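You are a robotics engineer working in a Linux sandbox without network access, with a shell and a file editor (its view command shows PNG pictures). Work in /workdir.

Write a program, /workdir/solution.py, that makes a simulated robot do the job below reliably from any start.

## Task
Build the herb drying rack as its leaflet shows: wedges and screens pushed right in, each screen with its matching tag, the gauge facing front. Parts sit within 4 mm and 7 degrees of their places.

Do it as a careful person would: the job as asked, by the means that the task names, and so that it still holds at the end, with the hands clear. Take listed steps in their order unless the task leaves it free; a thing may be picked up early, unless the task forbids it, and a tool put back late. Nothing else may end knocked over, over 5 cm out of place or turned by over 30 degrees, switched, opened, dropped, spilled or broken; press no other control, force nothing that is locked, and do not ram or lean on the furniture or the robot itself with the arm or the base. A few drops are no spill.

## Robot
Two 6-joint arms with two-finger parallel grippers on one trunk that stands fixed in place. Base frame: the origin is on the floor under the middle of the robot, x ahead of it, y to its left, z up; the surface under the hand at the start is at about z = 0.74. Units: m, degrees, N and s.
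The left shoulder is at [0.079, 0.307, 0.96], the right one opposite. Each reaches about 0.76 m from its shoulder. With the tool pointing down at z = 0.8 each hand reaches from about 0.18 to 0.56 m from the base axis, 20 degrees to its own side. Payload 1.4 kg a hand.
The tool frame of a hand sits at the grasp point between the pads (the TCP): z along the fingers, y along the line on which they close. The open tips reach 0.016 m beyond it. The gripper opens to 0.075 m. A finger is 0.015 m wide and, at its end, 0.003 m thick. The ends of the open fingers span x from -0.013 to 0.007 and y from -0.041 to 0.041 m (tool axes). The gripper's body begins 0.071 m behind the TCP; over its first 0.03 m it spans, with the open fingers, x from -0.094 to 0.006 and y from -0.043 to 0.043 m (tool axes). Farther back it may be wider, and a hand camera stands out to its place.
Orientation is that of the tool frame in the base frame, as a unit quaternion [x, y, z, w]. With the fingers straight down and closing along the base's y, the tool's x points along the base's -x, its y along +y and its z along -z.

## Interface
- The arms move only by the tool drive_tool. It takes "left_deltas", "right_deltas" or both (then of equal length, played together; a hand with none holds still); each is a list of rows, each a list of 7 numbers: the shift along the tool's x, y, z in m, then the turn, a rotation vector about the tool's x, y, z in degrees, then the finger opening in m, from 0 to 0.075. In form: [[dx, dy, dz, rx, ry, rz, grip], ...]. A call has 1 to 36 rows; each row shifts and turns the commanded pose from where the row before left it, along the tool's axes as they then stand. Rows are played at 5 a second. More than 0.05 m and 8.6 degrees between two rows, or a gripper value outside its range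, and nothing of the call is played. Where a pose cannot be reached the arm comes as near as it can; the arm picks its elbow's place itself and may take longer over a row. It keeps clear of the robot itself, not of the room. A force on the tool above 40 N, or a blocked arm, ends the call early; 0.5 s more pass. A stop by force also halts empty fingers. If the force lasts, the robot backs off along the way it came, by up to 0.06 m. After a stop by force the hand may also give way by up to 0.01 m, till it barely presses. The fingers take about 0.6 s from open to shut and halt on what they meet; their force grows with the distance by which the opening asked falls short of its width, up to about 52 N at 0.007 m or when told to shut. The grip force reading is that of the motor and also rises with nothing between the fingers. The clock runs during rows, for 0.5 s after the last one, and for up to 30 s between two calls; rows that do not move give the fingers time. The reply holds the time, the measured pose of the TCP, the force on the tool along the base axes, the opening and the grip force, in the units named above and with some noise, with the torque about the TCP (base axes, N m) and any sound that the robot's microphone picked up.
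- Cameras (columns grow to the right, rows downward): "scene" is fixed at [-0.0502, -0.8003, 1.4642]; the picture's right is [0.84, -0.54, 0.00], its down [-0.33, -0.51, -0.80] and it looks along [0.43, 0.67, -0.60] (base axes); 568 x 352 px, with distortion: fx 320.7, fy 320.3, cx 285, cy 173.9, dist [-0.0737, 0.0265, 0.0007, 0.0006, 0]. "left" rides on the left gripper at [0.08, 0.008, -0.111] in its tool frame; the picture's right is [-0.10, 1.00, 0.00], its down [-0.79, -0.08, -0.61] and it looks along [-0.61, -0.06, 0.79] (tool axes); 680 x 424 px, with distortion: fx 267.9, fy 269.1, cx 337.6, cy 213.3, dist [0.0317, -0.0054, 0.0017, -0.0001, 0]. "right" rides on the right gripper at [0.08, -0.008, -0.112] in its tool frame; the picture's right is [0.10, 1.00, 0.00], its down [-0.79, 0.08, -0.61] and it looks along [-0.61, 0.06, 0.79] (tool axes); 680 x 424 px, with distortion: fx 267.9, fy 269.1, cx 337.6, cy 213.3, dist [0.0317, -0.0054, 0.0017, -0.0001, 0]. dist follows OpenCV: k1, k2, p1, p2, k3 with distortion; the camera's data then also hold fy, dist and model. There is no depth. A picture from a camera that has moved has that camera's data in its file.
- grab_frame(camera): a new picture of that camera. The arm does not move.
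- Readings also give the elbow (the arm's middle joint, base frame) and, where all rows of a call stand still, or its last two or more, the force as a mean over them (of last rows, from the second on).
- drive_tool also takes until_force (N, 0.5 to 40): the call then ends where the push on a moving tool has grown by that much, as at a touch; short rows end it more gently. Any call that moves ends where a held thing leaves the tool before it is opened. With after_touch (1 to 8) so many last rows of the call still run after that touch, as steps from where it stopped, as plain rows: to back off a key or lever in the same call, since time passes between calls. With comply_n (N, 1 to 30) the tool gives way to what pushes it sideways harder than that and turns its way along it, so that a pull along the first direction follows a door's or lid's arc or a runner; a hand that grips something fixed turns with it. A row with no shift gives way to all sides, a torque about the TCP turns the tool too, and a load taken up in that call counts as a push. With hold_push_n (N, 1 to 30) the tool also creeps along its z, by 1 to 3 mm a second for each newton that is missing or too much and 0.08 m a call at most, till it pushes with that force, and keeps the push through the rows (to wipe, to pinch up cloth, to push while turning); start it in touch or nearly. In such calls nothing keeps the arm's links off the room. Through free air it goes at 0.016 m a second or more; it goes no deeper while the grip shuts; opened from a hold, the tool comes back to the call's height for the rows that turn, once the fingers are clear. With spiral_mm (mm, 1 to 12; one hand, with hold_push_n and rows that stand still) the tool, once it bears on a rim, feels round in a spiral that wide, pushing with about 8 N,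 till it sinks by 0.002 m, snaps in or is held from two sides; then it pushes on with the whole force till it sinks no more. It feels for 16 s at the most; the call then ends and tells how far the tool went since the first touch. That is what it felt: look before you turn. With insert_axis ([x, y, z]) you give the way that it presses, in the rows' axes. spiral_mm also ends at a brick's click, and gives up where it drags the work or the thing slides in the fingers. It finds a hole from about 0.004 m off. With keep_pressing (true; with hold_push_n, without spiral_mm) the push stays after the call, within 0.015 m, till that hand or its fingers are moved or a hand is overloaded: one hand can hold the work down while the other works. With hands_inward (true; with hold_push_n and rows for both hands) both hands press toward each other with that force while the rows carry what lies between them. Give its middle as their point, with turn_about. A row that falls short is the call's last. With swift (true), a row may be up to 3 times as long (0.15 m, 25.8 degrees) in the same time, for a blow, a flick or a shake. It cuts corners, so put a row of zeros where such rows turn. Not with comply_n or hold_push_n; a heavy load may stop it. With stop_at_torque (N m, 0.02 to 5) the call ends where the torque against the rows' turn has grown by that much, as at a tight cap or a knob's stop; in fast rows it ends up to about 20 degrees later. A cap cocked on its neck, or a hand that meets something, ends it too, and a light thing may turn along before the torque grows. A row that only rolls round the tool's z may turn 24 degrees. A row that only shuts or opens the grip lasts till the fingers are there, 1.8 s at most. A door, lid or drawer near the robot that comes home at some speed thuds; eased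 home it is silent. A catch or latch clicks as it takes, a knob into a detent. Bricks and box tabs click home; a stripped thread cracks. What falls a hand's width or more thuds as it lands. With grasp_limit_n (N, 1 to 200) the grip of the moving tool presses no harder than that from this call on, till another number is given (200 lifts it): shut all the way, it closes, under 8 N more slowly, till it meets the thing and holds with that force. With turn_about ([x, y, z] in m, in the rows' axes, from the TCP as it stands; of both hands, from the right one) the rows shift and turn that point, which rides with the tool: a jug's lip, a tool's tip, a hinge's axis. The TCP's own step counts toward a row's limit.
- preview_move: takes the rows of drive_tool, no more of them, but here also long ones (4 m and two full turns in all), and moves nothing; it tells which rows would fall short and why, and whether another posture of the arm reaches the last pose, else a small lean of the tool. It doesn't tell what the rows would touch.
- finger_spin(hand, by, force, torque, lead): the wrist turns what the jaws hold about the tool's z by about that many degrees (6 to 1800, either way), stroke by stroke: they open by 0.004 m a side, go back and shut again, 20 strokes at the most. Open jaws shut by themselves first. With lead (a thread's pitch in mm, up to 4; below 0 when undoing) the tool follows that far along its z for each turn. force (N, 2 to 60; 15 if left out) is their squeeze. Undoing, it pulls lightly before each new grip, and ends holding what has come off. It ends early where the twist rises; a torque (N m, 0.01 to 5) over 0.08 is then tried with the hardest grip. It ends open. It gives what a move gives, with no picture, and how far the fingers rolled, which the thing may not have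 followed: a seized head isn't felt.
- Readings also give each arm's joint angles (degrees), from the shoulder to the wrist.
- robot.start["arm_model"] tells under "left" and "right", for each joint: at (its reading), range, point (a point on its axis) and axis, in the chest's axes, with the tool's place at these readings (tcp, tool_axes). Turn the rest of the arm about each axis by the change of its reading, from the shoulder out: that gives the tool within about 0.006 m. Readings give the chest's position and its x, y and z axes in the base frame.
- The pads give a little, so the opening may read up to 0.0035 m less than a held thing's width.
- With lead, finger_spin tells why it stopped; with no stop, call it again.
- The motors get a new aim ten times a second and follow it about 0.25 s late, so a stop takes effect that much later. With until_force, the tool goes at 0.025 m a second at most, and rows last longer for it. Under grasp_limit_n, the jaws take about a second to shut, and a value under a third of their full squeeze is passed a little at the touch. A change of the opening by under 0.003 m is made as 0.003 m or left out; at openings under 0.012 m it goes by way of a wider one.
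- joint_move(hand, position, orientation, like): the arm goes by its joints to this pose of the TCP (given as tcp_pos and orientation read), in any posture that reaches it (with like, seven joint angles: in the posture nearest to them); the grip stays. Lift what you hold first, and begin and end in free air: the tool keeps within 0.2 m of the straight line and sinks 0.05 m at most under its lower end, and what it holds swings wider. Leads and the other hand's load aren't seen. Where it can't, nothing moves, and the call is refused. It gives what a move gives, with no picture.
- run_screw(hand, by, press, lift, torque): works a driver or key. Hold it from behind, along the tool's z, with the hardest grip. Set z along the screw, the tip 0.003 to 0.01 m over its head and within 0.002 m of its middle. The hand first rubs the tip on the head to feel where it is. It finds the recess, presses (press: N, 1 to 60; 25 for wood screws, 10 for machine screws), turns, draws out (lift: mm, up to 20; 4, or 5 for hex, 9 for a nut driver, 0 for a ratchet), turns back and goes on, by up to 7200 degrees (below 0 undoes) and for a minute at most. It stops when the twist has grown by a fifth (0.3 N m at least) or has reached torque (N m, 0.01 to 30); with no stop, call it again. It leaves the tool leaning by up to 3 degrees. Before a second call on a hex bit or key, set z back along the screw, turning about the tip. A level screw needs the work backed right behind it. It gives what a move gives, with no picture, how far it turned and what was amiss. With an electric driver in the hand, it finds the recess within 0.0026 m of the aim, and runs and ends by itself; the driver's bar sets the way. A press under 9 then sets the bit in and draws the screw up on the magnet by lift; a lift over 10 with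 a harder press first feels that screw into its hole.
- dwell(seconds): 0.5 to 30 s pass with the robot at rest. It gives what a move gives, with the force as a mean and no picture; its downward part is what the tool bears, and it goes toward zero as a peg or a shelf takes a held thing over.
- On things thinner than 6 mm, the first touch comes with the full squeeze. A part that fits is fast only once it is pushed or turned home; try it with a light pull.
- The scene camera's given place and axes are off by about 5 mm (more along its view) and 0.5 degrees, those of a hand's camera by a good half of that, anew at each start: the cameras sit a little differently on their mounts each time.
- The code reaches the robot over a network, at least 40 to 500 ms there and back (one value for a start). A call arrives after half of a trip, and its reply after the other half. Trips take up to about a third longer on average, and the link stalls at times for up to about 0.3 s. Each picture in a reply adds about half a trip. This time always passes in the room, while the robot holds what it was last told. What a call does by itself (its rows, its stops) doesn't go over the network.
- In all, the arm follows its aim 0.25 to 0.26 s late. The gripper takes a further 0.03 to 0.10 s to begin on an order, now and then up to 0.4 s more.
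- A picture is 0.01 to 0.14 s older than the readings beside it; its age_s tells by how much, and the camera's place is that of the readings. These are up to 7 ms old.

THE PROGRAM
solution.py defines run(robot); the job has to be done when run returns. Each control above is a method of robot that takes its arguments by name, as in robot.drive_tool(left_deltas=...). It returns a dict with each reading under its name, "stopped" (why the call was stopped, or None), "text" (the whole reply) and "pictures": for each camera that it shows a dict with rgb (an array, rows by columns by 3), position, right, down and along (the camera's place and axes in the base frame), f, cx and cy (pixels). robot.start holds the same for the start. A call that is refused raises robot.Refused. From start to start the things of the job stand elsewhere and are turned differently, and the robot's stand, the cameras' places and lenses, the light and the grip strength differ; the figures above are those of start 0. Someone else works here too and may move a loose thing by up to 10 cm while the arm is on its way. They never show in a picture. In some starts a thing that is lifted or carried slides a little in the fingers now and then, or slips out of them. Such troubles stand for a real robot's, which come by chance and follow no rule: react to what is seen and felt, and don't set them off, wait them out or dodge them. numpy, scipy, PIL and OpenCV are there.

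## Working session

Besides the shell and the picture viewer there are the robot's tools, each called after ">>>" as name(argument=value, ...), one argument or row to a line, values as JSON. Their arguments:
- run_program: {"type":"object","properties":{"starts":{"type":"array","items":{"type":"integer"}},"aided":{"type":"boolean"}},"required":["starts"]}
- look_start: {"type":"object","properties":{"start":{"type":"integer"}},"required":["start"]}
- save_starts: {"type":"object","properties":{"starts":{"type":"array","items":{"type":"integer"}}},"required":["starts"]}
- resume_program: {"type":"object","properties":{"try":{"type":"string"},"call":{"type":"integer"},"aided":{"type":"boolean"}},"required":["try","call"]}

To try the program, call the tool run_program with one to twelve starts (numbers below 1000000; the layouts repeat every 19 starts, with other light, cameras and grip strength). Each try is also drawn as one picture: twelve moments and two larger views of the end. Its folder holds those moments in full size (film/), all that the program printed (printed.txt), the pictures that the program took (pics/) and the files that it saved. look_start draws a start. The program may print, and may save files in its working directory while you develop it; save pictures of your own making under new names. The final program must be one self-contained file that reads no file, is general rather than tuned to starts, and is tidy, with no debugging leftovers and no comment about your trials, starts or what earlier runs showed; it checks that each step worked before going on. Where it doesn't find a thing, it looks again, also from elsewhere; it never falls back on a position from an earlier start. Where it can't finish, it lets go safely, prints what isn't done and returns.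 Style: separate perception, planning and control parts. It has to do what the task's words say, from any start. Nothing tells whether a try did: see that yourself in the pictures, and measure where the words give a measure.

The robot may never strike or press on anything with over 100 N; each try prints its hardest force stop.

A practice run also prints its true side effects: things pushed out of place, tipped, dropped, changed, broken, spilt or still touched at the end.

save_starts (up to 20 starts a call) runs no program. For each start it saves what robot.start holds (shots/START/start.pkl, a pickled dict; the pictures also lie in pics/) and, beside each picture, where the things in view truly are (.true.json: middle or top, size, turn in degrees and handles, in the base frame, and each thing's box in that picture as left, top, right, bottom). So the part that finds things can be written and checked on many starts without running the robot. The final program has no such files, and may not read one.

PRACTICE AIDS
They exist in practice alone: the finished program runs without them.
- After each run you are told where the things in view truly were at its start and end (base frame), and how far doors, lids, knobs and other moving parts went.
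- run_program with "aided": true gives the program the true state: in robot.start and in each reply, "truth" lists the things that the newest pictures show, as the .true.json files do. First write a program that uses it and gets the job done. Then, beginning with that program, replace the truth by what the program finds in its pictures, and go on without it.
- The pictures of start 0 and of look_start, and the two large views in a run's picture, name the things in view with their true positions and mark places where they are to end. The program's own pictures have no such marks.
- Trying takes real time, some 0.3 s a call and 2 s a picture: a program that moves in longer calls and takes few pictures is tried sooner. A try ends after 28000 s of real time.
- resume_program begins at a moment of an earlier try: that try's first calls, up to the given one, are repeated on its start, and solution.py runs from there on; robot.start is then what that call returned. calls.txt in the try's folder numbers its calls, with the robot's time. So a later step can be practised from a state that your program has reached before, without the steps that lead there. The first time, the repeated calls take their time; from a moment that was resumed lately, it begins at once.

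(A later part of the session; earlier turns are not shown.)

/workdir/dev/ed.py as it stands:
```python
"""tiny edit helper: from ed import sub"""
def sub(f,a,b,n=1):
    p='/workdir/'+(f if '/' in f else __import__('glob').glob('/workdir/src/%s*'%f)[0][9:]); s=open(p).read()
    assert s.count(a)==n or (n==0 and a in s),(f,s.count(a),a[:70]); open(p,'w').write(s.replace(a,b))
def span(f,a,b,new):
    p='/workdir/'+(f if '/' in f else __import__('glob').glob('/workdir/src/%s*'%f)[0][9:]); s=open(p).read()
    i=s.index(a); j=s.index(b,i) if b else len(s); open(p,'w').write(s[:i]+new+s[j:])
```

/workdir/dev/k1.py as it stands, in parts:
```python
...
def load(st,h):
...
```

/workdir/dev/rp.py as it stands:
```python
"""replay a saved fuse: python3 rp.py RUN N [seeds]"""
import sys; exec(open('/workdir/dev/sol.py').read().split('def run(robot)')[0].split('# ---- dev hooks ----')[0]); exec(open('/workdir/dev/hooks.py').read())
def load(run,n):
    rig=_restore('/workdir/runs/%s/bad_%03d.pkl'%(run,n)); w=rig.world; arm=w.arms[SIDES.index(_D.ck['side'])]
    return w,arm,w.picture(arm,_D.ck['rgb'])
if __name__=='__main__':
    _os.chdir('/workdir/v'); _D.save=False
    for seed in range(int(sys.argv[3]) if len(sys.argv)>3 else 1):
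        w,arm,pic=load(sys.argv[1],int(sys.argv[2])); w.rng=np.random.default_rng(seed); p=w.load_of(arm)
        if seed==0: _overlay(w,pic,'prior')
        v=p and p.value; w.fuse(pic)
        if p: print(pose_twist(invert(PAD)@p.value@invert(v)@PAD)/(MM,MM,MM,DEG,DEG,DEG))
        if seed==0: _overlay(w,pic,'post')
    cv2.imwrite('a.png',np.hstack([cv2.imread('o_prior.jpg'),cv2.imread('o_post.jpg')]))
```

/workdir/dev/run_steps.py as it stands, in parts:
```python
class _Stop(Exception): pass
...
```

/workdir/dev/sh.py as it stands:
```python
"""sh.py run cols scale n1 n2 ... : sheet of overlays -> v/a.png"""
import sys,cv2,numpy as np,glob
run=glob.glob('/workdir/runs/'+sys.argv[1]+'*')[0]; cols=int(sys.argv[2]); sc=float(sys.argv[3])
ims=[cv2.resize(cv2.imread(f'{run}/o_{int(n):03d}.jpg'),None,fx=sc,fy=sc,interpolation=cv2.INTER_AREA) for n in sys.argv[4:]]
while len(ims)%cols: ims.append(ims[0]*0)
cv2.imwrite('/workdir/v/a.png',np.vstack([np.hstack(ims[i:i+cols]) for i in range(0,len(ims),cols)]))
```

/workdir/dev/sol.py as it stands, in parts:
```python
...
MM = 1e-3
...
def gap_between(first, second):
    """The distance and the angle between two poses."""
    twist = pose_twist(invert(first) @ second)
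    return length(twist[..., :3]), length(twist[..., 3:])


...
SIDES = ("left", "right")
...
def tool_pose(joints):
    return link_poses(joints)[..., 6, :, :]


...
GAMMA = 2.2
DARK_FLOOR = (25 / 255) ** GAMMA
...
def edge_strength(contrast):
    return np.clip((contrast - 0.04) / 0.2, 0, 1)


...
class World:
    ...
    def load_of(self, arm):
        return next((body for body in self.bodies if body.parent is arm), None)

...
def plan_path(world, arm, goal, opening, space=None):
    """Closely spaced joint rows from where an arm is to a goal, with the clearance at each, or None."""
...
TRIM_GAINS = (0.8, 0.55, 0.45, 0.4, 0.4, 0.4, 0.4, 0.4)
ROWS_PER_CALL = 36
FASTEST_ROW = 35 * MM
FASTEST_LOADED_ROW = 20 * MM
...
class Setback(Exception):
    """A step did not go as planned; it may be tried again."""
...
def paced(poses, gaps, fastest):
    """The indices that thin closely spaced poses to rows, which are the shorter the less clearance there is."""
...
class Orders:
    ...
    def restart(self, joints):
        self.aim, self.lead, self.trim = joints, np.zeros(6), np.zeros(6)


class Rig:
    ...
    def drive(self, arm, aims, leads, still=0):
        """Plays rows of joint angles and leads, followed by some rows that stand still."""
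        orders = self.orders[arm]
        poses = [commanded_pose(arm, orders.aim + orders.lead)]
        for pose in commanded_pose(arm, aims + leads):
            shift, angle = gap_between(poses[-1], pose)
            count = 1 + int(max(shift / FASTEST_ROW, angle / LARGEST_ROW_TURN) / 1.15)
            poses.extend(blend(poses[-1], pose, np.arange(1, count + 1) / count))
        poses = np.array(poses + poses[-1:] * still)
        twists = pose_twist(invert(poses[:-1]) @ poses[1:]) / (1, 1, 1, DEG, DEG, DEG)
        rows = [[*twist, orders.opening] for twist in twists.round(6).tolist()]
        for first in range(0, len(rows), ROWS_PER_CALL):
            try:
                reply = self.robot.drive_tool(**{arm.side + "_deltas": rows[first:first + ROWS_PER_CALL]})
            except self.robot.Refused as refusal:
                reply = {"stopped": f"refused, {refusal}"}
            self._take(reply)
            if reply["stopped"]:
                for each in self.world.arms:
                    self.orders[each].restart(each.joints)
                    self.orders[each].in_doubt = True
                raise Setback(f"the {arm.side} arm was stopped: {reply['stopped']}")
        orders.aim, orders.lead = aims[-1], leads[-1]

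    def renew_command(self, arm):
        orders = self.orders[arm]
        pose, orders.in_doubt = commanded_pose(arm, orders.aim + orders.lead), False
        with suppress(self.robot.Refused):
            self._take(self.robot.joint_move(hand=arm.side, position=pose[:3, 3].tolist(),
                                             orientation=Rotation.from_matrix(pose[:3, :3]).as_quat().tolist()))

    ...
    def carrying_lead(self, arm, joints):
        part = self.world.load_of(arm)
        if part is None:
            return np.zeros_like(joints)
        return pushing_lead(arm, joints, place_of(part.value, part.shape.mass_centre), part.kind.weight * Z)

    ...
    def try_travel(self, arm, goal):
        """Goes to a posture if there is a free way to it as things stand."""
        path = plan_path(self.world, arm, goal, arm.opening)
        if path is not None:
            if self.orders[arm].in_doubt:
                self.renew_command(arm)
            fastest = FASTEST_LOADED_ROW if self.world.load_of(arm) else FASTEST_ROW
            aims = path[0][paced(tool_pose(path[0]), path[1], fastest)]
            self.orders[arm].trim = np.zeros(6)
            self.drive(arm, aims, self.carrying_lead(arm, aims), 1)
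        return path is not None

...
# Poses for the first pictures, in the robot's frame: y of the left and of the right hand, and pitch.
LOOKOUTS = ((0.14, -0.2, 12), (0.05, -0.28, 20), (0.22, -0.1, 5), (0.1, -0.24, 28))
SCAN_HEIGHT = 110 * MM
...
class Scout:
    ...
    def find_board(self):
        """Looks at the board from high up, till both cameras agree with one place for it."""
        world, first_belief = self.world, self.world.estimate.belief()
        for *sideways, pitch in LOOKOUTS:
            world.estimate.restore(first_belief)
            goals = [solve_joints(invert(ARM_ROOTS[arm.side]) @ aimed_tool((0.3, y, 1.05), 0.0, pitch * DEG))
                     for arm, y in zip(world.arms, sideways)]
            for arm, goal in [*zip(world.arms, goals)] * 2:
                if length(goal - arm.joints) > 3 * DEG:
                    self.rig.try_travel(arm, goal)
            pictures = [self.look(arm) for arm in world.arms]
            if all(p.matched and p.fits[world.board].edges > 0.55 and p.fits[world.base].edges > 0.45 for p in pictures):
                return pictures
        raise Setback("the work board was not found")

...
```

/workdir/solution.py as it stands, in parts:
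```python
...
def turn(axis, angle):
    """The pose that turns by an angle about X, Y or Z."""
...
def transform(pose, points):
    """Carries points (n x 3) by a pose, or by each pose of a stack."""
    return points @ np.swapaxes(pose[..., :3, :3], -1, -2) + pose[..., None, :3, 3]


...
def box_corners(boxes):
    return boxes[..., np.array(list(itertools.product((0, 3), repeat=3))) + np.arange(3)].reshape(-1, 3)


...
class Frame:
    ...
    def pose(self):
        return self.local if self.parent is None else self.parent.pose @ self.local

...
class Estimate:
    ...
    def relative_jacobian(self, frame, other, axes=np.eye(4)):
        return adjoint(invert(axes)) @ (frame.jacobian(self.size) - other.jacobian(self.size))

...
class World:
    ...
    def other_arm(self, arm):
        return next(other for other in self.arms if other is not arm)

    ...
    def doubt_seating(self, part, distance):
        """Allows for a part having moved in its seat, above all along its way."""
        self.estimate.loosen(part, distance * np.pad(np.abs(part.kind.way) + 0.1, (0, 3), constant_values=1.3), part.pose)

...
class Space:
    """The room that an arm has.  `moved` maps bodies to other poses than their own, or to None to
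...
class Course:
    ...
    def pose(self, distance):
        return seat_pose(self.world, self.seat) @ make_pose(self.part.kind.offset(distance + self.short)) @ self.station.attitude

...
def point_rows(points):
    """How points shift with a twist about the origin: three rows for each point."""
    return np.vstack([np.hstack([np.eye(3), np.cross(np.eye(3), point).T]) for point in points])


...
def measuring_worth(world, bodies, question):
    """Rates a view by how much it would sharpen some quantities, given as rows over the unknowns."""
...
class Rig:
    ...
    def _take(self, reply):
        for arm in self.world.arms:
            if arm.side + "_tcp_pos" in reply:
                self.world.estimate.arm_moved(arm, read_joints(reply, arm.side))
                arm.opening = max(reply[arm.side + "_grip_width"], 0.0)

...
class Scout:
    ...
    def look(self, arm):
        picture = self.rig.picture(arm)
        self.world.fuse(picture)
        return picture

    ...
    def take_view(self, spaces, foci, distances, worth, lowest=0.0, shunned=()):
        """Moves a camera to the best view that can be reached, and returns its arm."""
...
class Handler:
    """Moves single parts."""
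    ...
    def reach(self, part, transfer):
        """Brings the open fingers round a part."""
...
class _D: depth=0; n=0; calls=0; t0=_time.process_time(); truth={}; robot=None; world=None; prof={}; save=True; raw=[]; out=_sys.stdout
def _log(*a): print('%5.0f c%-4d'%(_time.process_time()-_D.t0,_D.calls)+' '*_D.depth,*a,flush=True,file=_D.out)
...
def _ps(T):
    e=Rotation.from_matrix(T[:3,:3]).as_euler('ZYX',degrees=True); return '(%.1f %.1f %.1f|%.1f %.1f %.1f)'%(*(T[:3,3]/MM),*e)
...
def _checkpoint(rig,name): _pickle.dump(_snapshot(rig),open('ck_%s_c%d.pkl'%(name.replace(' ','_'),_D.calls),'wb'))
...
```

View /workdir/v/b.png

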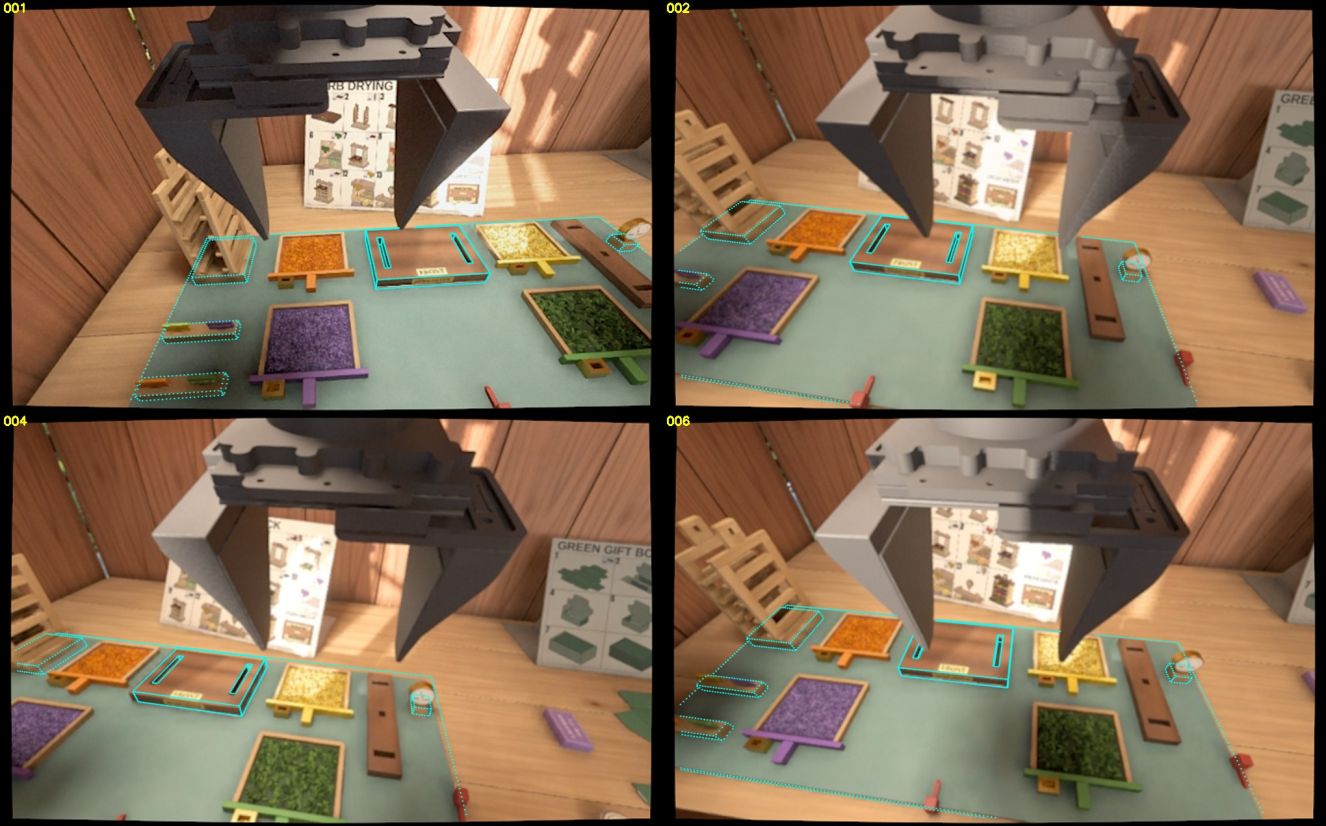

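```bash
cd /workdir && cat src/42_picture.py; for s in 1 2 3 6; do for a in left right; do grep -a "pic [0-9]* $a" runs/029_start$s/log.txt | awk -v n="$s $a" '{for(i=1;i<=NF;i++) if($i=="OK"||$i=="UNMATCHED"){v=$(i+1); s+=v; c++; if(m==""||v<m)m=v}} END{print n, s/c, m, c}'; done; done
```

```text
# ==================================================================================================
# Perception: edges and colours in a picture
# ==================================================================================================

GAMMA = 2.2
DARK_FLOOR = (25 / 255) ** GAMMA
EDGE_BINS = 12
COLOUR_WEIGHT = 0.7
EVIDENCE_UNIT = 1 / 40
SIZE_DOUBT = 0.6            # pixels

# Each paint's hue in degrees and its saturation, each followed by its tolerance.
PAINTS = {
    "teal": (120, 65, 0.2, 0.17), "pine": (29, 9, 0.58, 0.2), "cherry": (22, 6, 0.62, 0.15),
    "walnut": (22, 6, 0.6, 0.15), "red": (7, 8, 0.72, 0.2), "brass": (36, 16, 0.85, 0.24),
    "dial": (40, 120, 0.1, 0.28), "nettle": (82, 31, 0.64, 0.3), "nettle bed": (78, 18, 0.7, 0.3),
    "calendula": (25, 8, 0.92, 0.19), "calendula bed": (25, 8, 0.95, 0.2), "lavender": (305, 48, 0.42, 0.22),
    "lavender bed": (295, 35, 0.42, 0.22), "chamomile": (44, 11, 0.8, 0.26), "chamomile bed": (42, 10, 0.72, 0.28),
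}


class Lens:
    """A pinhole camera; pictures are straightened to fit it."""

    def __init__(self, data):
        self.height, self.width = data["rgb"].shape[:2]
        self.focal, self.middle = data["f"], np.array([data["cx"], data["cy"]])
        actual, ideal = (np.array([[data["f"], 0, data["cx"]], [0, fy, data["cy"]], [0, 0, 1]])
                         for fy in (data.get("fy", data["f"]), data["f"]))
        self.maps = cv2.initUndistortRectifyMap(actual, np.array(data.get("dist", np.zeros(5)), float), None, ideal,
                                                (self.width, self.height), cv2.CV_32FC1)
        self.usable = cv2.erode(self.straighten(np.ones((self.height, self.width), np.float32)), np.ones((9, 9)),
                                borderValue=0) > 0.99

    def straighten(self, image):
        return cv2.remap(image, *self.maps, cv2.INTER_CUBIC)

    def pixels(self, points):
        """The pixels of points in the camera's axes."""
        return points[..., :2] / np.maximum(points[..., 2:], 1e-3) * self.focal + self.middle

    def cells(self, points, step=1):
        """The same as indices into a flattened image, which may be coarser by a step; points out of
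        view land on the unusable border."""
        scale = np.float32(self.focal / step) / np.maximum(points[..., 2], np.float32(1e-3))
        columns, rows = (np.clip(points[..., axis] * scale + np.float32((self.middle[axis] + 0.5) / step), 0, size // step - 1)
                         .astype(np.int32) for axis, size in enumerate((self.width, self.height)))
        return rows * (self.width // step) + columns

    def shows(self, points):
        return self.usable.take(self.cells(points)) & (points[..., 2] > 0.03)

    def rays(self, pixels):
        return np.concatenate([(pixels - self.middle) / self.focal, np.ones(pixels.shape[:-1] + (1,))], -1)


def colour_contrast(change):
    """One number for a relative change of the three colours, with weight on a change of hue."""
    grey = change.mean(-1, keepdims=True)
    return np.sqrt(grey[..., 0] ** 2 + 4 * ((change - grey) ** 2).sum(-1))


def edge_strength(contrast):
    return np.clip((contrast - 0.04) / 0.2, 0, 1)


def direction_bins(normal_u, normal_v):
    slopes = normal_v / (np.abs(normal_u) + np.float32(1e-12)) * np.sign(normal_u + np.float32(1e-20))
    return (np.arctan(slopes) * np.float32(EDGE_BINS / np.pi) + np.float32(EDGE_BINS + 0.5)).astype(np.int32) % EDGE_BINS


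def map_step(sigma):
    """By how much a map with this blur may be coarser than the picture."""
    return 1 if sigma <= 2 else 2 if sigma <= 4 else 4


def coarser(image, step):
    size = image.shape[1] // step, image.shape[0] // step
    return cv2.resize(image[:size[1] * step, :size[0] * step].astype(np.float32), size, interpolation=cv2.INTER_AREA)


def blurred(image, sigma, step):
    """A blurred copy of an image, coarser by a step."""
    working = map_step(sigma)
    result = cv2.GaussianBlur(coarser(image, working), (0, 0), sigma / working)
    return cv2.resize(result, (image.shape[1] // step, image.shape[0] // step))


def packed(evidence):
    return np.clip(np.rint(evidence / EVIDENCE_UNIT), -127, 127).astype(np.int8)


class Picture:
    """A hand camera's picture.  pose is where it was taken from, free marks what the arms don't hide."""

    def __init__(self, rgb, lens, arm, free):
        self.lens, self.arm, self.free = lens, arm, free
        self.light = np.maximum(lens.straighten((rgb.astype(np.float32) / 255) ** GAMMA), 0)
        self.pose = arm.camera.pose
        self.matched, self.fits = False, {}
        self._maps = {}

    def edge_offsets(self, pixels, normals, sigma):
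        """How far across from each pixel the picture has an edge, and how sure that is (0 to 1)."""
        across = np.arange(-int(3 * sigma) - 2, int(3 * sigma) + 2.1, 0.5)
        along = np.linspace(-2, 2, 3)
        grid = (pixels[:, None, None] + across[:, None, None] * normals[:, None, None]
                + along[:, None] * (normals[:, ::-1] * (-1, 1))[:, None, None]).astype(np.float32)
        grid = grid.reshape(len(pixels), -1, 2)
        profile = cv2.remap(self.light, grid, None, cv2.INTER_LINEAR, borderMode=cv2.BORDER_REPLICATE)
        profile = profile.reshape(len(pixels), len(across), len(along), 3).mean(2)
        level = profile.mean((1, 2), keepdims=True) + DARK_FLOOR
        contrast = colour_contrast((profile[:, 4:] - profile[:, :-4]) / level / GAMMA)
        before, here, after = contrast[:, :-2], contrast[:, 1:-1], contrast[:, 2:]
        peak = (here >= before) & (here > after)
        places = across[3:-3] + peak * 0.25 * (before - after) / np.minimum(before - 2 * here + after, -1e-9)
        weights = peak * edge_strength(here) * np.exp(-0.5 * (places / sigma) ** 2)
        total = weights.sum(1)
        return (weights * places).sum(1) / (total + 1e-9), total / (total + 0.15)

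    def shows(self, points):
        """Whether points, in the board's frame, fall on free pixels."""
        return self.free.take(self.lens.cells(transform(invert(self.pose), points)))

    @cached_property
    def _thin_edges(self):
        """The pixels on thinned edges: their flat indices, strengths and directions."""
        logs = cv2.GaussianBlur(np.log(self.light + DARK_FLOOR) / GAMMA, (0, 0), 0.7)
        grey = logs.mean(2, keepdims=True)
        channels = np.concatenate([grey, 2 * (logs - grey)], 2)
        du, dv = (cv2.Sobel(channels, cv2.CV_32F, *order, scale=0.3) for order in ((1, 0), (0, 1)))
        uu, vv, uv = (np.einsum("ijk,ijk->ij", a, b) for a, b in ((du, du), (dv, dv), (du, dv)))
        contrast, angle = np.sqrt(np.hypot(uu - vv, 2 * uv)), 0.5 * np.arctan2(2 * uv, uu - vv)
        rows, columns = np.indices(angle.shape, np.float32)
        strength = edge_strength(contrast) * self.free
        for sign in (1, -1):
            beside = cv2.remap(contrast, columns + sign * np.cos(angle), rows + sign * np.sin(angle), cv2.INTER_LINEAR)
            strength[contrast < beside] = 0
        indices = np.flatnonzero(strength)
        return indices, strength.take(indices), angle.take(indices)

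    def edge_evidence(self, bins, points, sigma):
        """For points in the camera's axes, the log odds of an edge of some direction near each,
        against the clutter around."""
        step = map_step(sigma)
        if sigma not in self._maps:
            indices, strength, angle = self._thin_edges
            floor, free, edges, maps = 0.03 / sigma, coarser(self.free, step) > 0.9, np.zeros(self.free.shape, np.float32), []
            for direction in np.arange(EDGE_BINS) * np.pi / EDGE_BINS:
                edges.put(indices, strength * np.exp(11 * (np.cos(2 * (angle - direction)) - 1)))
                near, around = blurred(edges, sigma, step), blurred(edges, 8 + 3 * sigma, step)
                maps.append(packed(np.log((floor + near) / (floor + around)) * free))
            self._maps[sigma] = np.array(maps)
        maps = self._maps[sigma]
        return maps.take(bins * maps[0].size + self.lens.cells(points, step)) * np.float32(EVIDENCE_UNIT)

    @cached_property
    def _hsv(self):
        return cv2.cvtColor(coarser(self.light, 2) ** np.float32(1 / GAMMA), cv2.COLOR_RGB2HSV)

    def paint_evidence(self, paint, points, sigma, spot=False):
        """For points in the camera's axes, from -1 to 1, whether they have a paint's colour.  For a
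        mere spot of it, wide stretches of that colour count for little."""
        step, key = max(2, map_step(sigma)), (paint, sigma, spot)
        if key not in self._maps:
            hue, hue_tolerance, saturation, saturation_tolerance = PAINTS[paint]
            hues, saturations, values = cv2.split(self._hsv)
            off = np.square(np.square(((hues - hue + 180) % 360 - 180) / hue_tolerance))
            off += np.square(np.square((saturations - saturation) / saturation_tolerance))
            evidence = (2 / (1 + off) - 1) * np.clip((values - 0.03) / 0.07, 0, 1) * coarser(self.free, 2)
            evidence[(evidence < 0) & (values > 0.97)] *= 0.2
            if spot:
                evidence -= np.clip(1.5 * blurred(np.maximum(evidence, 0), 16, 1) - 0.4, 0, 1) * (evidence > 0)
            self._maps[key] = packed(blurred(evidence, sigma / 2, step // 2) * (coarser(self.free, step) > 0.9))
        return self._maps[key].take(self.lens.cells(points, step)) * np.float32(EVIDENCE_UNIT)


def edge_geometry(lens, camera, edges):
    """For edge samples in the board's frame: pixels, normals in the picture, how each sample moves
    along its normal with a twist of its body, and pixels per metre across and along the edge."""
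    local = edges.moved(invert(camera))
    depth = np.maximum(local.points[:, 2:], 1e-3)
    slopes = local.points[:, :2] / depth
    tangents = (local.ways[:, :2] - slopes * local.ways[:, 2:]) * lens.focal / depth
    normals = unit(tangents)[:, ::-1] * (-1, 1)
    pushes = np.column_stack([normals, -(normals * slopes).sum(1)]) * lens.focal / depth @ camera[:3, :3].T
    return (lens.pixels(local.points), normals, np.hstack([pushes, np.cross(edges.points, pushes)]),
            length(pushes), length(tangents))


def edge_weights(trust, lines, across_scale, along_pixels):
    """Weights of edge samples, such that a whole line counts no more than its model is worth."""
    weights = trust * np.minimum(along_pixels / 3, 1) / 0.5 ** 2
    line_variance = 0.25 ** 2 + (0.2 * MM * across_scale) ** 2
    return weights / (1 + 0.5 * line_variance * np.bincount(lines, weights)[lines])


def edge_information(lens, camera, edges, rows, weights):
    """The matrix that takes edge offsets to the pull on a body's twist.  Glare and blur make things look
    a little larger or smaller than they are, so size is allowed to tell only so much about distance."""
    middle = edges.points.mean(0)
    sight, size = middle - camera[:3, 3], max(length(edges.points - middle).mean(), 3 * MM)
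    swelling = rows[:, :3] @ sight * length(sight) * SIZE_DOUBT / (lens.focal * size)
    weighted = rows.T * weights
    return weighted - np.outer(weighted @ swelling, weights * swelling) / (1 + weights @ swelling ** 2)


def edge_equations(picture, camera, body, edges, sigma):
    """The normal equations for the twist that would lay edges of a body on those of a picture."""
    edges = edges.moved(body.pose)
    pixels, normals, rows, across, along = edge_geometry(picture.lens, camera, edges)
    offsets, trust = picture.edge_offsets(pixels, normals, sigma)
    weights = edge_weights(trust, edges.labels, across, along * body.shape.spacing) / max(1, sigma) ** 2
    pulls = edge_information(picture.lens, camera, edges, rows, weights)
    return pulls @ rows, pulls @ offsets


def applied(matrices, vectors):
    """Each of many matrices times each of many vectors, with the components on the last axis."""
    products = matrices.reshape(-1, vectors.shape[1]).astype(np.float32) @ vectors.T.astype(np.float32)
    return np.swapaxes(products.reshape(len(matrices), -1, len(vectors)), 1, 2)


def match_scores(shape, poses, picture, sigma, hidden=(False, False)):
    """How well a shape, at each of many poses, explains the edges and colours of a picture.  hidden
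    marks edge and face samples to leave out.  The more blurred the picture, the fewer samples are used."""
    every = 1 + sigma // 2
    (edges, edges_seen), (faces, faces_seen) = ((samples[::every], (seen & ~np.asarray(out))[:, ::every])
                                                for (samples, seen), out in zip(shape.sketch, hidden))
    placed = invert(picture.pose) @ poses
    views = np.argmax((invert(placed)[:, :3, 3] - shape.centre).astype(np.float32) @ VIEW_DIRECTIONS.T, 1)
    rotations = placed[:, :3, :3]
    carried = np.concatenate([rotations, np.cross(placed[:, :3, 3:], rotations, axis=1)], 2)[:, :2]
    normals = applied(carried, np.hstack([np.cross(edges.points, edges.ways), edges.ways]))
    points = applied(placed[:, :3], np.pad(edges.points, ((0, 0), (0, 1)), constant_values=1))
    evidence = picture.edge_evidence(direction_bins(normals[..., 0], normals[..., 1]), points, sigma)
    scores = (evidence * edges_seen[views]).mean(1)
    for paint in np.unique(faces.labels):
        painted = faces.labels == paint
        points = applied(placed[:, :3], np.pad(faces.points[painted], ((0, 0), (0, 1)), constant_values=1))
        evidence = picture.paint_evidence(paint, points, sigma, shape.small) * faces_seen[:, painted][views]
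        scores += COLOUR_WEIGHT * evidence.sum(1) / len(faces)
    return scores


def climb_peaks(score, samples, widths, sigmas, rng, peaks, size=14, children=60):
    """Finds separate peaks of a score, starting from rows of parameters.  Each peak gets a small
    population that evolves while the pictures are blurred less and less; weak peaks drop out.
    widths are the parameters' rough peak widths.  Returns the best rows and their scores."""
    scores = np.concatenate([score(chunk, sigmas[0]) for chunk in np.array_split(samples, 1 + len(samples) // 1500)])
    seeds = []
    while len(seeds) < peaks and np.isfinite(scores).any():
        seeds.append(samples[scores.argmax()])
        scores[length((samples - seeds[-1]) / widths) < 1.5] = -np.inf
    groups = np.array(seeds)[:, None] + 0.6 * widths * rng.normal(size=(len(seeds), children, len(widths)))
    groups[:, 0] = seeds
    for number, sigma in enumerate(sigmas):
        scores = score(groups.reshape(-1, len(widths)), sigma).reshape(groups.shape[:2])
        kept = np.argsort(-scores.max(1))[:max(3, int(peaks * 0.85 ** number))]
        best = np.take_along_axis(groups[kept], np.argsort(-scores[kept], 1)[:, :size, None], 1)
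        picks = best[np.arange(len(best))[:, None], rng.integers(size, size=(3, len(best), children))]
        trials = (picks[0] + best[:, :1]) / 2 + rng.uniform(0.3, 1.1, picks.shape[1:3] + (1,)) * (picks[1] - picks[2])
        groups = np.concatenate([best, trials], 1)
    return best[:, 0], scores[kept].max(1)


1 left 0.919 0.64 30
1 right 0.906571 0.73 70
2 left 0.721143 0.55 35
2 right 0.875484 0.52 31
3 left 0.864444 0.69 54
3 right 0.866957 0.63 46
6 left 0.808 0.61 40
6 right 0.794667 0.43 30
```

```bash
cd /workdir && cat > dev/t22.py <<'E'
import sys,glob,pickle,numpy as np,cv2
def stats(rgb):
    g=rgb.astype(np.float32).mean(2)/255; g=np.log(g**2.2+(25/255)**2.2)/2.2
    def gr(s):
        b=cv2.GaussianBlur(g,(0,0),s); return np.hypot(cv2.Sobel(b,5,1,0),cv2.Sobel(b,5,0,1))/8
    a,b=gr(0.7),gr(2.0); m=(b>np.percentile(b,97))&(a>=cv2.dilate(a,np.ones((3,3)))*0.95)
    r=np.median((a/b)[m]); n=np.median(np.abs(g-cv2.GaussianBlur(g,(0,0),1.5)))
    return r,n*100,rgb.mean()
if __name__=='__main__':
  for s in list(range(20))+[21]:
    try: d=pickle.load(open('/workdir/shots/%d/start.pkl'%s,'rb'))
    except Exception: continue
    print(s,*['%s r%.2f n%.2f m%3d |'%(k[0],*stats(d['pictures'][k]['rgb'])) for k in ('left','right')])
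E
python3 dev/t22.py; python3 dev/sh.py 029_start2 2 0.7 38 39
```

```text
0 l r2.15 n1.43 m 74 | r r2.22 n2.42 m 79 |
1 l r2.18 n1.75 m 88 | r r2.14 n1.31 m 89 |
2 l r1.75 n2.14 m 95 | r r1.95 n1.56 m 95 |
3 l r2.21 n1.91 m 83 | r r1.95 n1.43 m 95 |
4 l r2.13 n1.18 m 72 | r r2.11 n1.47 m 95 |
5 l r1.96 n1.12 m 77 | r r1.97 n1.20 m 88 |
6 l r2.07 n1.83 m 82 | r r1.80 n1.07 m 85 |
7 l r2.08 n1.38 m 93 | r r2.20 n1.35 m110 |
8 l r2.03 n1.45 m 90 | r r1.99 n1.26 m 83 |
9 l r2.21 n2.25 m 70 | r r1.91 n1.39 m 83 |
10 l r1.95 n1.20 m 90 | r r2.06 n1.12 m105 |
11 l r1.82 n1.72 m 96 | r r2.04 n1.14 m 91 |
12 l r1.86 n1.18 m100 | r r2.28 n2.39 m 78 |
13 l r1.85 n1.87 m 99 | r r1.95 n1.39 m 78 |
14 l r2.18 n2.20 m101 | r r2.13 n2.20 m 98 |
15 l r2.05 n1.76 m 81 | r r1.84 n1.20 m 77 |
16 l r2.04 n1.56 m 84 | r r2.12 n1.43 m 86 |
17 l r1.99 n1.32 m 95 | r r1.87 n1.52 m121 |
18 l r2.08 n1.51 m 87 | r r2.08 n1.60 m101 |/workdir/dev/t22.py:7: RuntimeWarning: invalid value encountered in divide
  r=np.median((a/b)[m]); n=np.median(np.abs(g-cv2.GaussianBlur(g,(0,0),1.5)))
```

View /workdir/v/a.png

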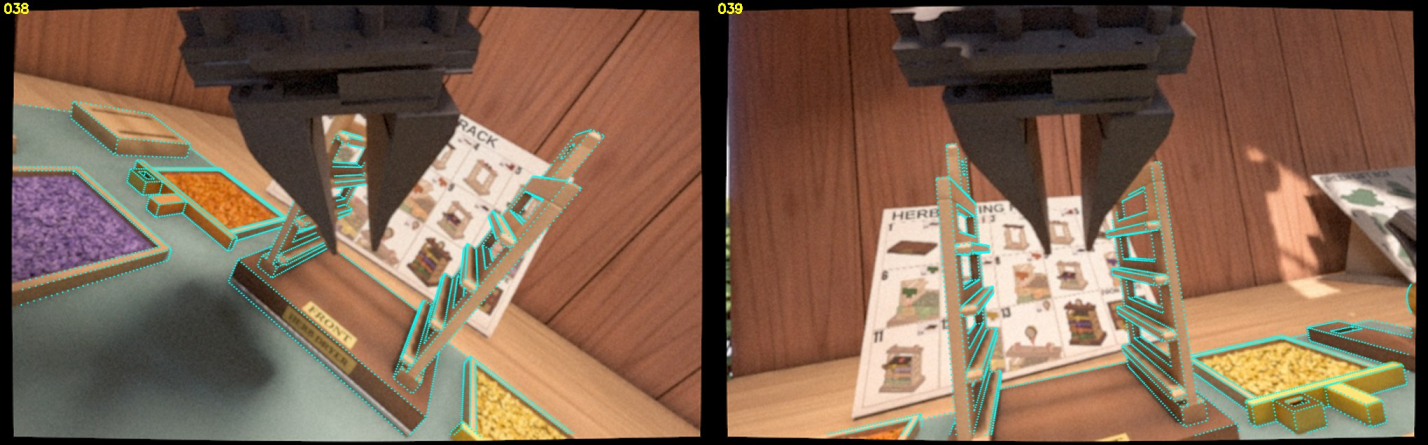

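```bash
cd /workdir/dev && cat > e7.py <<'E'
from ed import *
sub('42','''class Lens:
''','''def softness(rgb):
    """How much wider a picture's edges are than a sharp camera's, from how their slopes lessen under more blur."""
    logs = np.log((rgb.mean(2) / 255) ** GAMMA + DARK_FLOOR)
    fine, coarse = (np.hypot(*np.gradient(cv2.GaussianBlur(logs, (0, 0), sigma))) for sigma in (0.7, 2))
    ridges = (coarse > np.percentile(coarse, 97)) & (fine > 0.95 * cv2.dilate(fine, np.ones((3, 3))))
    return float(np.clip(2 / np.sqrt(max(np.median(fine[ridges] / coarse[ridges]) ** 2 - 1, 1)), 1, 1.5))


class Lens:
''')
sub('42','''        actual, ideal = (''','''        self.softness = softness(data["rgb"])
        actual, ideal = (''')
sub('42',"edge_strength(here)","edge_strength(here * self.lens.softness)")
sub('42',"edge_strength(contrast) * self.free","edge_strength(contrast * self.lens.softness) * self.free")
sub('60','''            if reply["stopped"]:
''','''            trouble = reply["stopped"] or ("out of reach" in reply["text"] and "out of reach")
            if trouble:
''')
sub('60',"was stopped: {reply['stopped']}","was stopped: {trouble}")
sub('60','''        path = plan_path(self.world, arm, goal, arm.opening)
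        if path is not None:
            if self.orders[arm].in_doubt:
                self.renew_command(arm)
            fastest = FASTEST_LOADED_ROW if self.world.load_of(arm) else FASTEST_ROW
            aims = path[0][paced(tool_pose(path[0]), path[1], fastest)]
            self.orders[arm].trim = np.zeros(6)
            self.drive(arm, aims, self.carrying_lead(arm, aims), 1)
''','''        path, orders = plan_path(self.world, arm, goal, arm.opening), self.orders[arm]
        if path is not None:
            if orders.in_doubt:
                self.renew_command(arm)
            fastest = FASTEST_LOADED_ROW if self.world.load_of(arm) else FASTEST_ROW
            aims = path[0][paced(tool_pose(path[0]), path[1], fastest)]
            orders.trim = np.zeros(6)
            self.drive(arm, aims, self.carrying_lead(arm, aims), 1)
            if gap_between(tool_pose(arm.joints), tool_pose(goal))[0] > LARGEST_TRAIL:
                orders.restart(arm.joints)
                orders.in_doubt = True
                raise Setback(f"the {arm.side} arm has not arrived")
''')
sub('60',"ROWS_PER_CALL = 36\n","LARGEST_TRAIL = 14 * MM\nROWS_PER_CALL = 36\n")
sub('70',"(0.22, -0.1, 5)","(0.22, -0.1, 11)")
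sub('70',"p.fits[world.board].edges > 0.55 and p.fits[world.base].edges > 0.45","p.fits[world.board].edges > 0.5 and p.fits[world.base].edges > 0.4")
E
PYTHONPATH=. python3 e7.py; cd ..; export OMP_NUM_THREADS=1 OPENBLAS_NUM_THREADS=1; ./db; python3 dev/rp.py 029_start6 4;  python3 dev/rp.py 029_start6 8; cd dev; python3 -c "
from sol import *; import pickle
print([[round(softness(pickle.load(open('/workdir/shots/%d/start.pkl'%s,'rb'))['pictures'][k]['rgb']),2) for k in SIDES] for s in range(19)])"; cd ..; ./lb 029_start1 170 | sed -n '1,60p' | grep -v "SEATED.*frame"
```

```text
CK=None;STEPS=14;pass
    1 c8    pic 4 right UNMATCHED 0.41 
    1 c18   pic 8 right UNMATCHED 0.43 
[[1.01, 1.0], [1.0, 1.01], [1.34, 1.16], [1.0, 1.17], [1.02, 1.03], [1.15, 1.14], [1.05, 1.29], [1.03, 1.0], [1.09, 1.13], [1.0, 1.18], [1.14, 1.08], [1.26, 1.09], [1.22, 1.0], [1.24, 1.13], [1.0, 1.02], [1.05, 1.24], [1.07, 1.03], [1.13, 1.21], [1.05, 1.06]]
c40 ==== STEP right frame
c40 plan side frame l8 c0.16 (77.9 337.4 194.8|0.8 -75.3 -0.6) > (64.4 -71.9 199.0|-0.0 -75.0 -0.0) short 0
c40 plan side frame l8 c2.08 (59.7 392.8 191.3|-0.2 -30.4 0.1) > (34.6 233.7 323.3|-124.4 -13.2 42.7) short 0
c69 ==== STEP left frame
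c69 plan side frame l8 c0.14 (80.7 392.9 199.4|-0.2 -50.2 0.1) > (65.4 72.2 203.3|0.0 -50.0 -0.1) short 0
c72 ERR side [ 5.3 -0.2 -0.4] tilt 0/0
c95 ==== STEP top bar
c95 plan top bar r48 c0.39 (13.9 -463.0 11.8|-63.0 -40.0 0.0) > (74.9 48.6 216.4|90.2 -40.2 -0.1) short 0
c98 ERR top b [-3.2 0.2 0.1] tilt 0/0
c103 ERR top b [-4. 1.3 0.6] tilt 0/0
c119 SEATED top bar off (0.4 0.5 -0.0|0.0 0.3 -0.0) nominal (0.3 1.3 0.0|-0.1 0.3 -0.0)
c119 ==== STEP right wedge
c119 plan wedge r13 c1.17 (-183.5 -357.1 6.2|-122.9 0.8 0.7) > (63.8 -42.4 239.0|149.5 -89.9 -149.3) short 19
c119 plan wedge r13 c0.70 (-127.0 -412.8 24.0|-23.5 -25.2 0.0) > (69.5 -42.4 244.2|0.2 -25.1 -0.1) short 19
c150 SEATED right wedge off (-20.5 0.0 0.7|1.4 1.6 1.3) nominal (-20.3 0.4 0.9|1.6 1.7 1.2)
c150 plan push wedge r48 c0.82 (70.5 -55.6 246.3|0.1 -19.9 0.2) > (70.1 -65.4 246.1|-0.1 -20.1 0.0) short 0
c165 !! Setback the right hand doesn't get to its place
c169 plan push side frame l8 c0.24 (30.8 -79.9 173.7|-16.6 -79.7 16.9) > (30.9 -71.8 173.4|-0.2 -80.1 0.1) short 0
c194 ERR wedge [-0.6 8. -2. ] tilt 2/13
c196 ERR wedge [ 0.1 7.7 -1.9] tilt 2/13
c198 ERR wedge [-0.3 7. -1.7] tilt 2/13
c198 !! Setback the wedge isn't seen in its seat
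c201 ERR wedge [-0. 7.5 -2.7] tilt 0/13
c203 ERR wedge [ 0.7 -2.6 -1.3] tilt 11/13
c205 SEATED right wedge off (-14.4 0.1 2.6|-1.5 11.3 0.9) nominal (-14.8 -0.0 3.0|-1.5 11.3 0.9)
c205 plan push wedge r48 c0.69 (64.2 -59.3 244.3|-0.2 -40.1 0.0) > (64.3 -65.8 243.9|-0.2 -40.1 0.0) short 0
c225 !! Setback the right hand doesn't get to its place
c231 SEATED right wedge off (-14.9 -0.5 2.9|0.2 12.2 0.4) nominal (-14.9 0.2 3.0|0.2 12.3 0.2)
c231 plan push wedge r48 c0.77 (70.9 -59.3 246.3|-0.0 -19.9 -0.0) > (70.1 -65.5 246.2|-0.1 -20.1 -0.0) short 0
c253 ERR wedge [ 2.9 2.3 -2.3] tilt 6/16
c255 ERR wedge [ 2.7 2.2 -2.1] tilt 6/16
c257 !! Setback the wedge isn't seen in its seat
c262 SEATED right wedge off (-13.8 -0.6 4.0|0.9 15.1 1.5) nominal (-13.8 -0.2 4.1|1.0 15.2 1.4)
c262 plan push wedge r48 c0.77 (70.6 -60.2 246.5|0.1 -20.0 0.1) > (70.1 -65.5 246.3|-0.1 -20.1 -0.0) short 0
c282 ERR wedge [ 1.3 2.1 -2.3] tilt 13/16
c282 SEATED right wedge off (-14.6 1.2 0.9|0.7 13.1 0.5) nominal (-15.5 1.6 1.0|0.9 13.0 0.4)
c282 plan push wedge r48 c0.77 (70.9 -58.9 246.4|-0.2 -19.9 -0.2) > (70.3 -65.7 246.3|-0.5 -20.1 -0.0) short 0
c297 !! Setback the right hand doesn't get to its place
c303 SEATED right wedge off (-14.3 -0.8 3.9|2.3 15.3 0.5) nominal (-13.4 -0.7 3.9|2.4 15.6 0.5)
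c303 plan push wedge r48 c0.94 (64.3 -61.0 244.1|-0.4 -40.0 0.3) > (64.1 -65.6 244.0|-0.3 -40.1 -0.0) short 0
c324 ERR wedge [ 1.3 -0.1 -3. ] tilt 0/16
c326 ERR wedge [ 2.8 -0.4 -2.2] tilt 10/16
c326 SEATED right wedge off (-13.2 1.0 1.0|-4.5 9.0 -3.1) nominal (-13.1 1.3 1.0|-4.3 9.1 -3.2)
c326 plan push wedge r48 c0.94 (64.7 -60.4 244.0|-0.1 -40.0 0.0) > (64.3 -65.9 244.0|-0.3 -40.1 -0.0) short 0
c345 !! Setback the right hand doesn't get to its place
c351 SEATED right wedge off (-13.3 -1.3 3.5|-0.9 12.4 -0.6) nominal (-12.4 -1.2 3.8|-0.7 12.6 -0.6)
c351 plan push wedge r48 c1.02 (70.6 -61.2 246.6|-0.1 -20.0 0.2) > (70.4 -65.6 246.2|-0.2 -20.1 -0.1) short 0
c371 SEATED right wedge off (-12.2 1.1 1.6|-2.6 11.6 1.5) nominal (-11.8 1.4 1.8|-2.5 11.7 1.4)
c371 plan push wedge r48 c1.02 (71.1 -60.7 246.4|0.1 -20.0 0.1) > (70.9 -65.1 246.2|-0.0 -20.1 -0.0) short 0
c393 ERR wedge [ 1.5 -2. -1.7] tilt 13/16
c393 SEATED right wedge off (-11.9 1.5 1.5|0.0 12.6 2.8) nominal (-12.1 1.8 1.6|0.2 12.6 2.8)
c393 plan push wedge r48 c1.02 (70.6 -60.7 246.4|0.1 -20.0 -0.0) > (70.3 -65.5 246.2|-0.1 -20.1 -0.0) short 0
c414 SEATED right wedge off (-11.9 1.1 1.2|-3.1 10.8 1.0) nominal (-12.5 1.4 1.3|-2.9 10.7 1.0)
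```

```bash
cd /workdir && awk '/STEP right wedge/{f=1} f' runs/029_start1/log.txt | sed -n '4,50p' | cut -c7-190 | sed 's/trim \[[^]]*\] //; s/  */ /g'; grep -a "width" runs/029_start1/log.txt | awk '{print $2,$4}' | tr '\n' ';'; echo;  grep -a "width" runs/029_start3/log.txt | awk '{print $2,$4}' | tr '\n' ';'; ./lb 029_start3 170 | awk '/STEP top bar/{f=1} f' | head -24
```

```text
c119 take wedge
c123 pic 39 right OK 0.90 wedw 1.03/0.7/341
c126 settle err [ 0.4 -0.4 0.3] f [0.1, 1.1, -0.1] 
c127 width 12.9 force 60
c128 settle err [ 0.2 -0.3 -1.2] f [-0.9, 0.4, -0.4] 
c129 pic 40 right OK 0.95 wedw 1.11/0.7/255
c129 insert wedge
c129 park left
c132 travel err [-0.8 -0.4 1.5] f [-1.2, -0.7, -1.2] 
c133 pic 41 right OK 0.76 wedw 0.85/0.7/262
c133 LEAN 1.2
c133 observe 
c135 pic 42 left OK 0.89 wedw 0.98/0.5/319
c135 seek 
c142 settle err [-0.1 1. -0.4] f [-5.8, -3.2, -3.1] rem 7.1/5 side [ 0.2 0. -0.4 0.2 0. -0.5]
c143 glide err [ 1.4 -1.2 0.4] f [1.4, 1.1, 1.6] rem -9.5/5 side [0.9 0. 0.8 0.9 0. 0.7]
c144 pic 43 left OK 0.85 wedw 1.10/0.2/69
c144 LEAN -7.5
c144 -> True
c144 advance 
c145 relax err [-0.3 1. 0.2] f [-4.4, -1.8, -3.4] rem 1.8/5 side [ 0.8 -0.1 1.1 0.8 -0. -0. ]
c148 pic 44 right OK 0.89 wedw 0.78/0.8/266
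c148 LEAN 0.8
c148 sits_right wedge
c150 pic 45 right OK 1.01 wedw 1.10/0.7/308
c150 -> False
c150 SEATED right wedge off (-20.5 0.0 0.7|1.4 1.6 1.3) nominal (-20.3 0.4 0.9|1.6 1.7 1.2)
c150 plan push wedge r48 c0.82 (70.5 -55.6 246.3|0.1 -19.9 0.2) > (70.1 -65.4 246.1|-0.1 -20.1 0.0) short 0
c150 squeeze_home wedge
c153 pic 46 right OK 0.85 wedw 0.88/0.7/280
c155 settle err [-1. -0.2 0.1] f [0.8, -0.3, 1.4] 
c156 width 30.9 force 60
c165 !! Setback the right hand doesn't get to its place
c165 recover 
c167 sits_right side frame
c169 pic 47 left OK 0.80 sidf 0.74/0.7/1970
c169 LEAN -8.8
c169 -> False
c169 SEATED right frame off (-0.0 -0.4 0.5|0.2 -0.0 3.0) nominal (-0.0 -0.4 0.5|0.2 -0.0 3.0)
c169 plan push side frame l8 c0.24 (30.8 -79.9 173.7|-16.6 -79.7 16.9) > (30.9 -71.8 173.4|-0.2 -80.1 0.1) short 0
c169 push_home side frame
c169 park right
c174 pic 48 left OK 0.97 sidf 0.81/0.4/715
c174 LEAN 1.0
c183 settle err [ 1.4 1.1 -2.3] f [-0.8, 3.2, -0.8] 
c184 width 7.1 force 60
c185 pic 49 left OK 1.02 sidf 1.10/0.4/908
c50 7.5;c78 7.5;c101 47.3;c127 12.9;c156 30.9;c184 7.1;c216 30.9;c239 32.0;c268 32.0;c288 31.6;c310 32.6;c336 31.6;c357 32.0;c379 31.6;c400 31.6;c420 31.6;c441 31.3;c461 30.9;c484 32.0;c506 31.6;c528 31.3;c549 32.0;c577 32.3;
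c50 7.6;c79 7.6;c113 47.6;c127 47.4;c164 13.2;c191 21.2;c207 13.0;c225 13.2;c259 29.6;c293 32.0;c322 31.6;c350 32.8;c370 32.0;c394 32.0;c414 31.0;c439 32.4;c107 ==== STEP top bar
c107 plan top bar r48 c2.60 (45.3 -329.9 21.9|0.0 -20.0 -0.2) > (-126.1 105.0 182.4|96.2 -20.0 0.0) short 0
c151 SEATED top bar off (0.2 -0.2 0.2|-0.2 -0.1 -0.3) nominal (-0.9 0.5 0.5|-0.1 -0.3 -0.4)
c151 ==== STEP right wedge
c151 plan wedge r13 c0.77 (-30.4 -18.3 22.4|-9.1 -45.1 0.7) > (63.9 -42.2 242.5|0.2 -45.1 -0.0) short 19
c151 plan wedge r13 c0.77 (-18.5 -400.6 21.8|-60.3 -45.4 -0.5) > (63.9 -42.2 242.5|0.2 -45.1 -0.0) short 19
c169 path left 3s ok
c180 SEATED right wedge off (-20.8 -0.9 1.1|0.3 1.6 -6.1) nominal (-21.3 -1.5 1.4|0.6 1.5 -6.1)
c180 plan push wedge r48 c1.02 (63.6 -55.3 244.2|0.1 -40.0 -0.1) > (64.2 -66.0 243.9|-0.2 -39.9 0.0) short 0
c197 SEATED right wedge off (-1.4 0.4 0.4|0.5 1.4 2.1) nominal (-1.2 -0.2 0.8|0.8 1.5 2.1)
c197 ==== STEP left wedge
c197 plan wedge r14 c2.17 (-15.1 -410.6 22.7|29.4 -4.7 -0.4) > (36.3 -358.5 22.6|-116.7 -5.0 0.0) short 0
c219 plan wedge r13 c0.84 (32.4 -358.3 25.2|-25.8 -55.2 -0.1) > (69.0 42.5 245.8|0.0 -55.3 -0.0) short 19
c245 SEATED left wedge off (-19.9 0.1 1.1|1.7 -1.9 1.3) nominal (-19.3 1.2 1.0|1.8 -1.7 1.0)
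c245 plan push wedge l48 c1.03 (64.1 56.7 243.0|-0.1 -45.2 -0.2) > (65.3 66.2 243.2|-0.5 -44.9 0.1) short 0
c268 !! Setback the left hand doesn't get to its place
c272 SEATED left frame off (-0.0 -0.1 0.3|0.1 0.2 0.2) nominal (-0.0 -0.1 0.3|0.1 0.2 0.2)
c274 ERR wedge [ 0.1 -9.9 -2.1] tilt 2/14
c276 ERR wedge [ 0.1 -10.1 -2.2] tilt 2/14
c278 ERR wedge [ 0.1 -10.1 -2.1] tilt 2/14
c278 !! Setback the wedge isn't seen in its seat
c283 SEATED left wedge off (-13.6 -0.1 3.2|-2.7 13.1 -3.0) nominal (-14.0 0.4 3.1|-2.6 13.0 -3.2)
c283 plan push wedge l48 c0.98 (64.2 59.6 243.2|-0.3 -45.1 0.2) > (64.7 65.5 243.3|-0.4 -44.9 0.1) short 0
c302 !! Setback the left hand doesn't get to its place
```

```bash
cd /workdir && cat > dev/x2.py <<'E'
def _wt():
    ts=[t for t in _D.reply.get('truth') or [] if isinstance(t,dict)]
    return ' '.join('%s %s y%d t%d'%(t['name'][:5],(np.array(t['centre'])*1000).round().astype(int),t['yaw'],t['tilt']) for t in ts if t['name'] in('wedge key','top bar') and t['centre'][2]>.9)
def _raw(rig,arm,opening,rows=3,**k):
    r=rig.robot.drive_tool(**{arm.side+'_deltas':[[0]*6+[opening]]*rows},**k); rig._take(r); rig.orders[arm].opening=opening
    _log('RAW %.1f'%(opening/MM),k,'width %.1f force %.1f'%(arm.opening/MM,r[arm.side+'_finger_force']),_ps(arm.pose@turn(Y,np.pi)),_wt())
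def _side_view(self,part,arm):
    w=self.world; other=w.other_arm(arm); w.doubt_seating(part,2*MM)
    rows = point_rows(transform(part.pose, box_corners(part.shape.bounds)))
    worth = measuring_worth(w, {part, part.parent}, rows @ w.estimate.relative_jacobian(part, part.parent))
    self.scout.take_view({other:Space(w,other)},part.centre,(0.1,0.16),worth); return other
def _sq(self,part,transfer):
    arm,rig=transfer.arm,self.rig
    self.reach(part,transfer); other=_side_view(self,part,arm); self.scout.look(other); _checkpoint(rig,'squeeze')
    for n in (1,2,3,4,6,8,12,16,24,40):
        _raw(rig,arm,0.0,6,grasp_limit_n=n)
        if n in(3,8,40): self.scout.look(arm)
    raise _Stop()
Handler.squeeze_home=_sq
E
./db '029_start1/ck_03*' && cat dev/x2.py >> solution.py
```

```text
CK='/workdir/runs/029_start1/ck_03_c119.pkl';STEPS=14;pass
```

>>> resume_program(
  try="029_start1",
  call=119,
  aided=true,
)

```text
start 1: the program ran to its end; ended at 466 s after 65 calls; force stops 0; side effects: dr side1 is still touched; dr key1 is still touched; picture: runs/033_start1/film.png
truly, at the start (base frame, m): side frame middle [0.495, 0.283, 0.872], turned -90.0 degrees; side frame middle [0.496, 0.231, 0.872], turned 90.0 degrees; top bar middle [0.398, -0.528, 0.76], turned 117.0 degrees; wedge key middle [0.217, -0.454, 0.747], turned -32.0 degrees; wedge key middle [0.279, -0.533, 0.764], turned 67.0 degrees; humidity gauge middle [0.486, -0.503, 0.788], turned -90.0 degrees; nettle screen middle [0.328, -0.313, 0.76], turned -90.0 degrees; nettle tag middle [0.291, 0.226, 0.771], turned -90.0 degrees; calendula screen middle [0.488, 0.097, 0.76], turned -90.0 degrees; calendula tag middle [0.29, 0.288, 0.771], turned -90.0 degrees;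 lavender screen middle [0.328, 0.097, 0.76], turned -90.0 degrees; lavender tag middle [0.361, 0.226, 0.771], turned -90.0 degrees; chamomile screen middle [0.488, -0.313, 0.76], turned -90.0 degrees; chamomile tag middle [0.36, 0.288, 0.771], turned -90.0 degrees; teal work board middle [0.406, -0.108, 0.757], turned -90.0 degrees; rack base middle [0.481, -0.108, 0.765], turned -90.0 degrees
truly, at the end (base frame, m): side frame middle [0.481, -0.034, 0.876], turned -90.0 degrees; side frame middle [0.481, -0.174, 0.876], turned 90.0 degrees; top bar middle [0.481, -0.101, 0.964], turned -90.0 degrees; wedge key middle [0.217, -0.454, 0.747], turned -32.0 degrees; wedge key middle [0.481, -0.172, 0.985], turned 90.0 degrees; humidity gauge middle [0.486, -0.503, 0.788], turned -90.0 degrees; nettle screen middle [0.328, -0.313, 0.76], turned -90.0 degrees; calendula screen middle [0.488, 0.097, 0.76], turned -90.0 degrees; lavender screen middle [0.328, 0.097, 0.76], turned -90.0 degrees; lavender tag middle [0.361, 0.226, 0.771], turned -90.0 degrees; chamomile screen middle [0.488, -0.313, 0.76], turned -90.0 degrees; rack base middle [0.481, -0.108, 0.765], turned -90.0 degrees; teal work board middle [0.406, -0.108, 0.757], turned -90.0 degrees; herb drying rack leaflet middle [0.744, -0.098, 0.873], turned -98.0 degrees
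```

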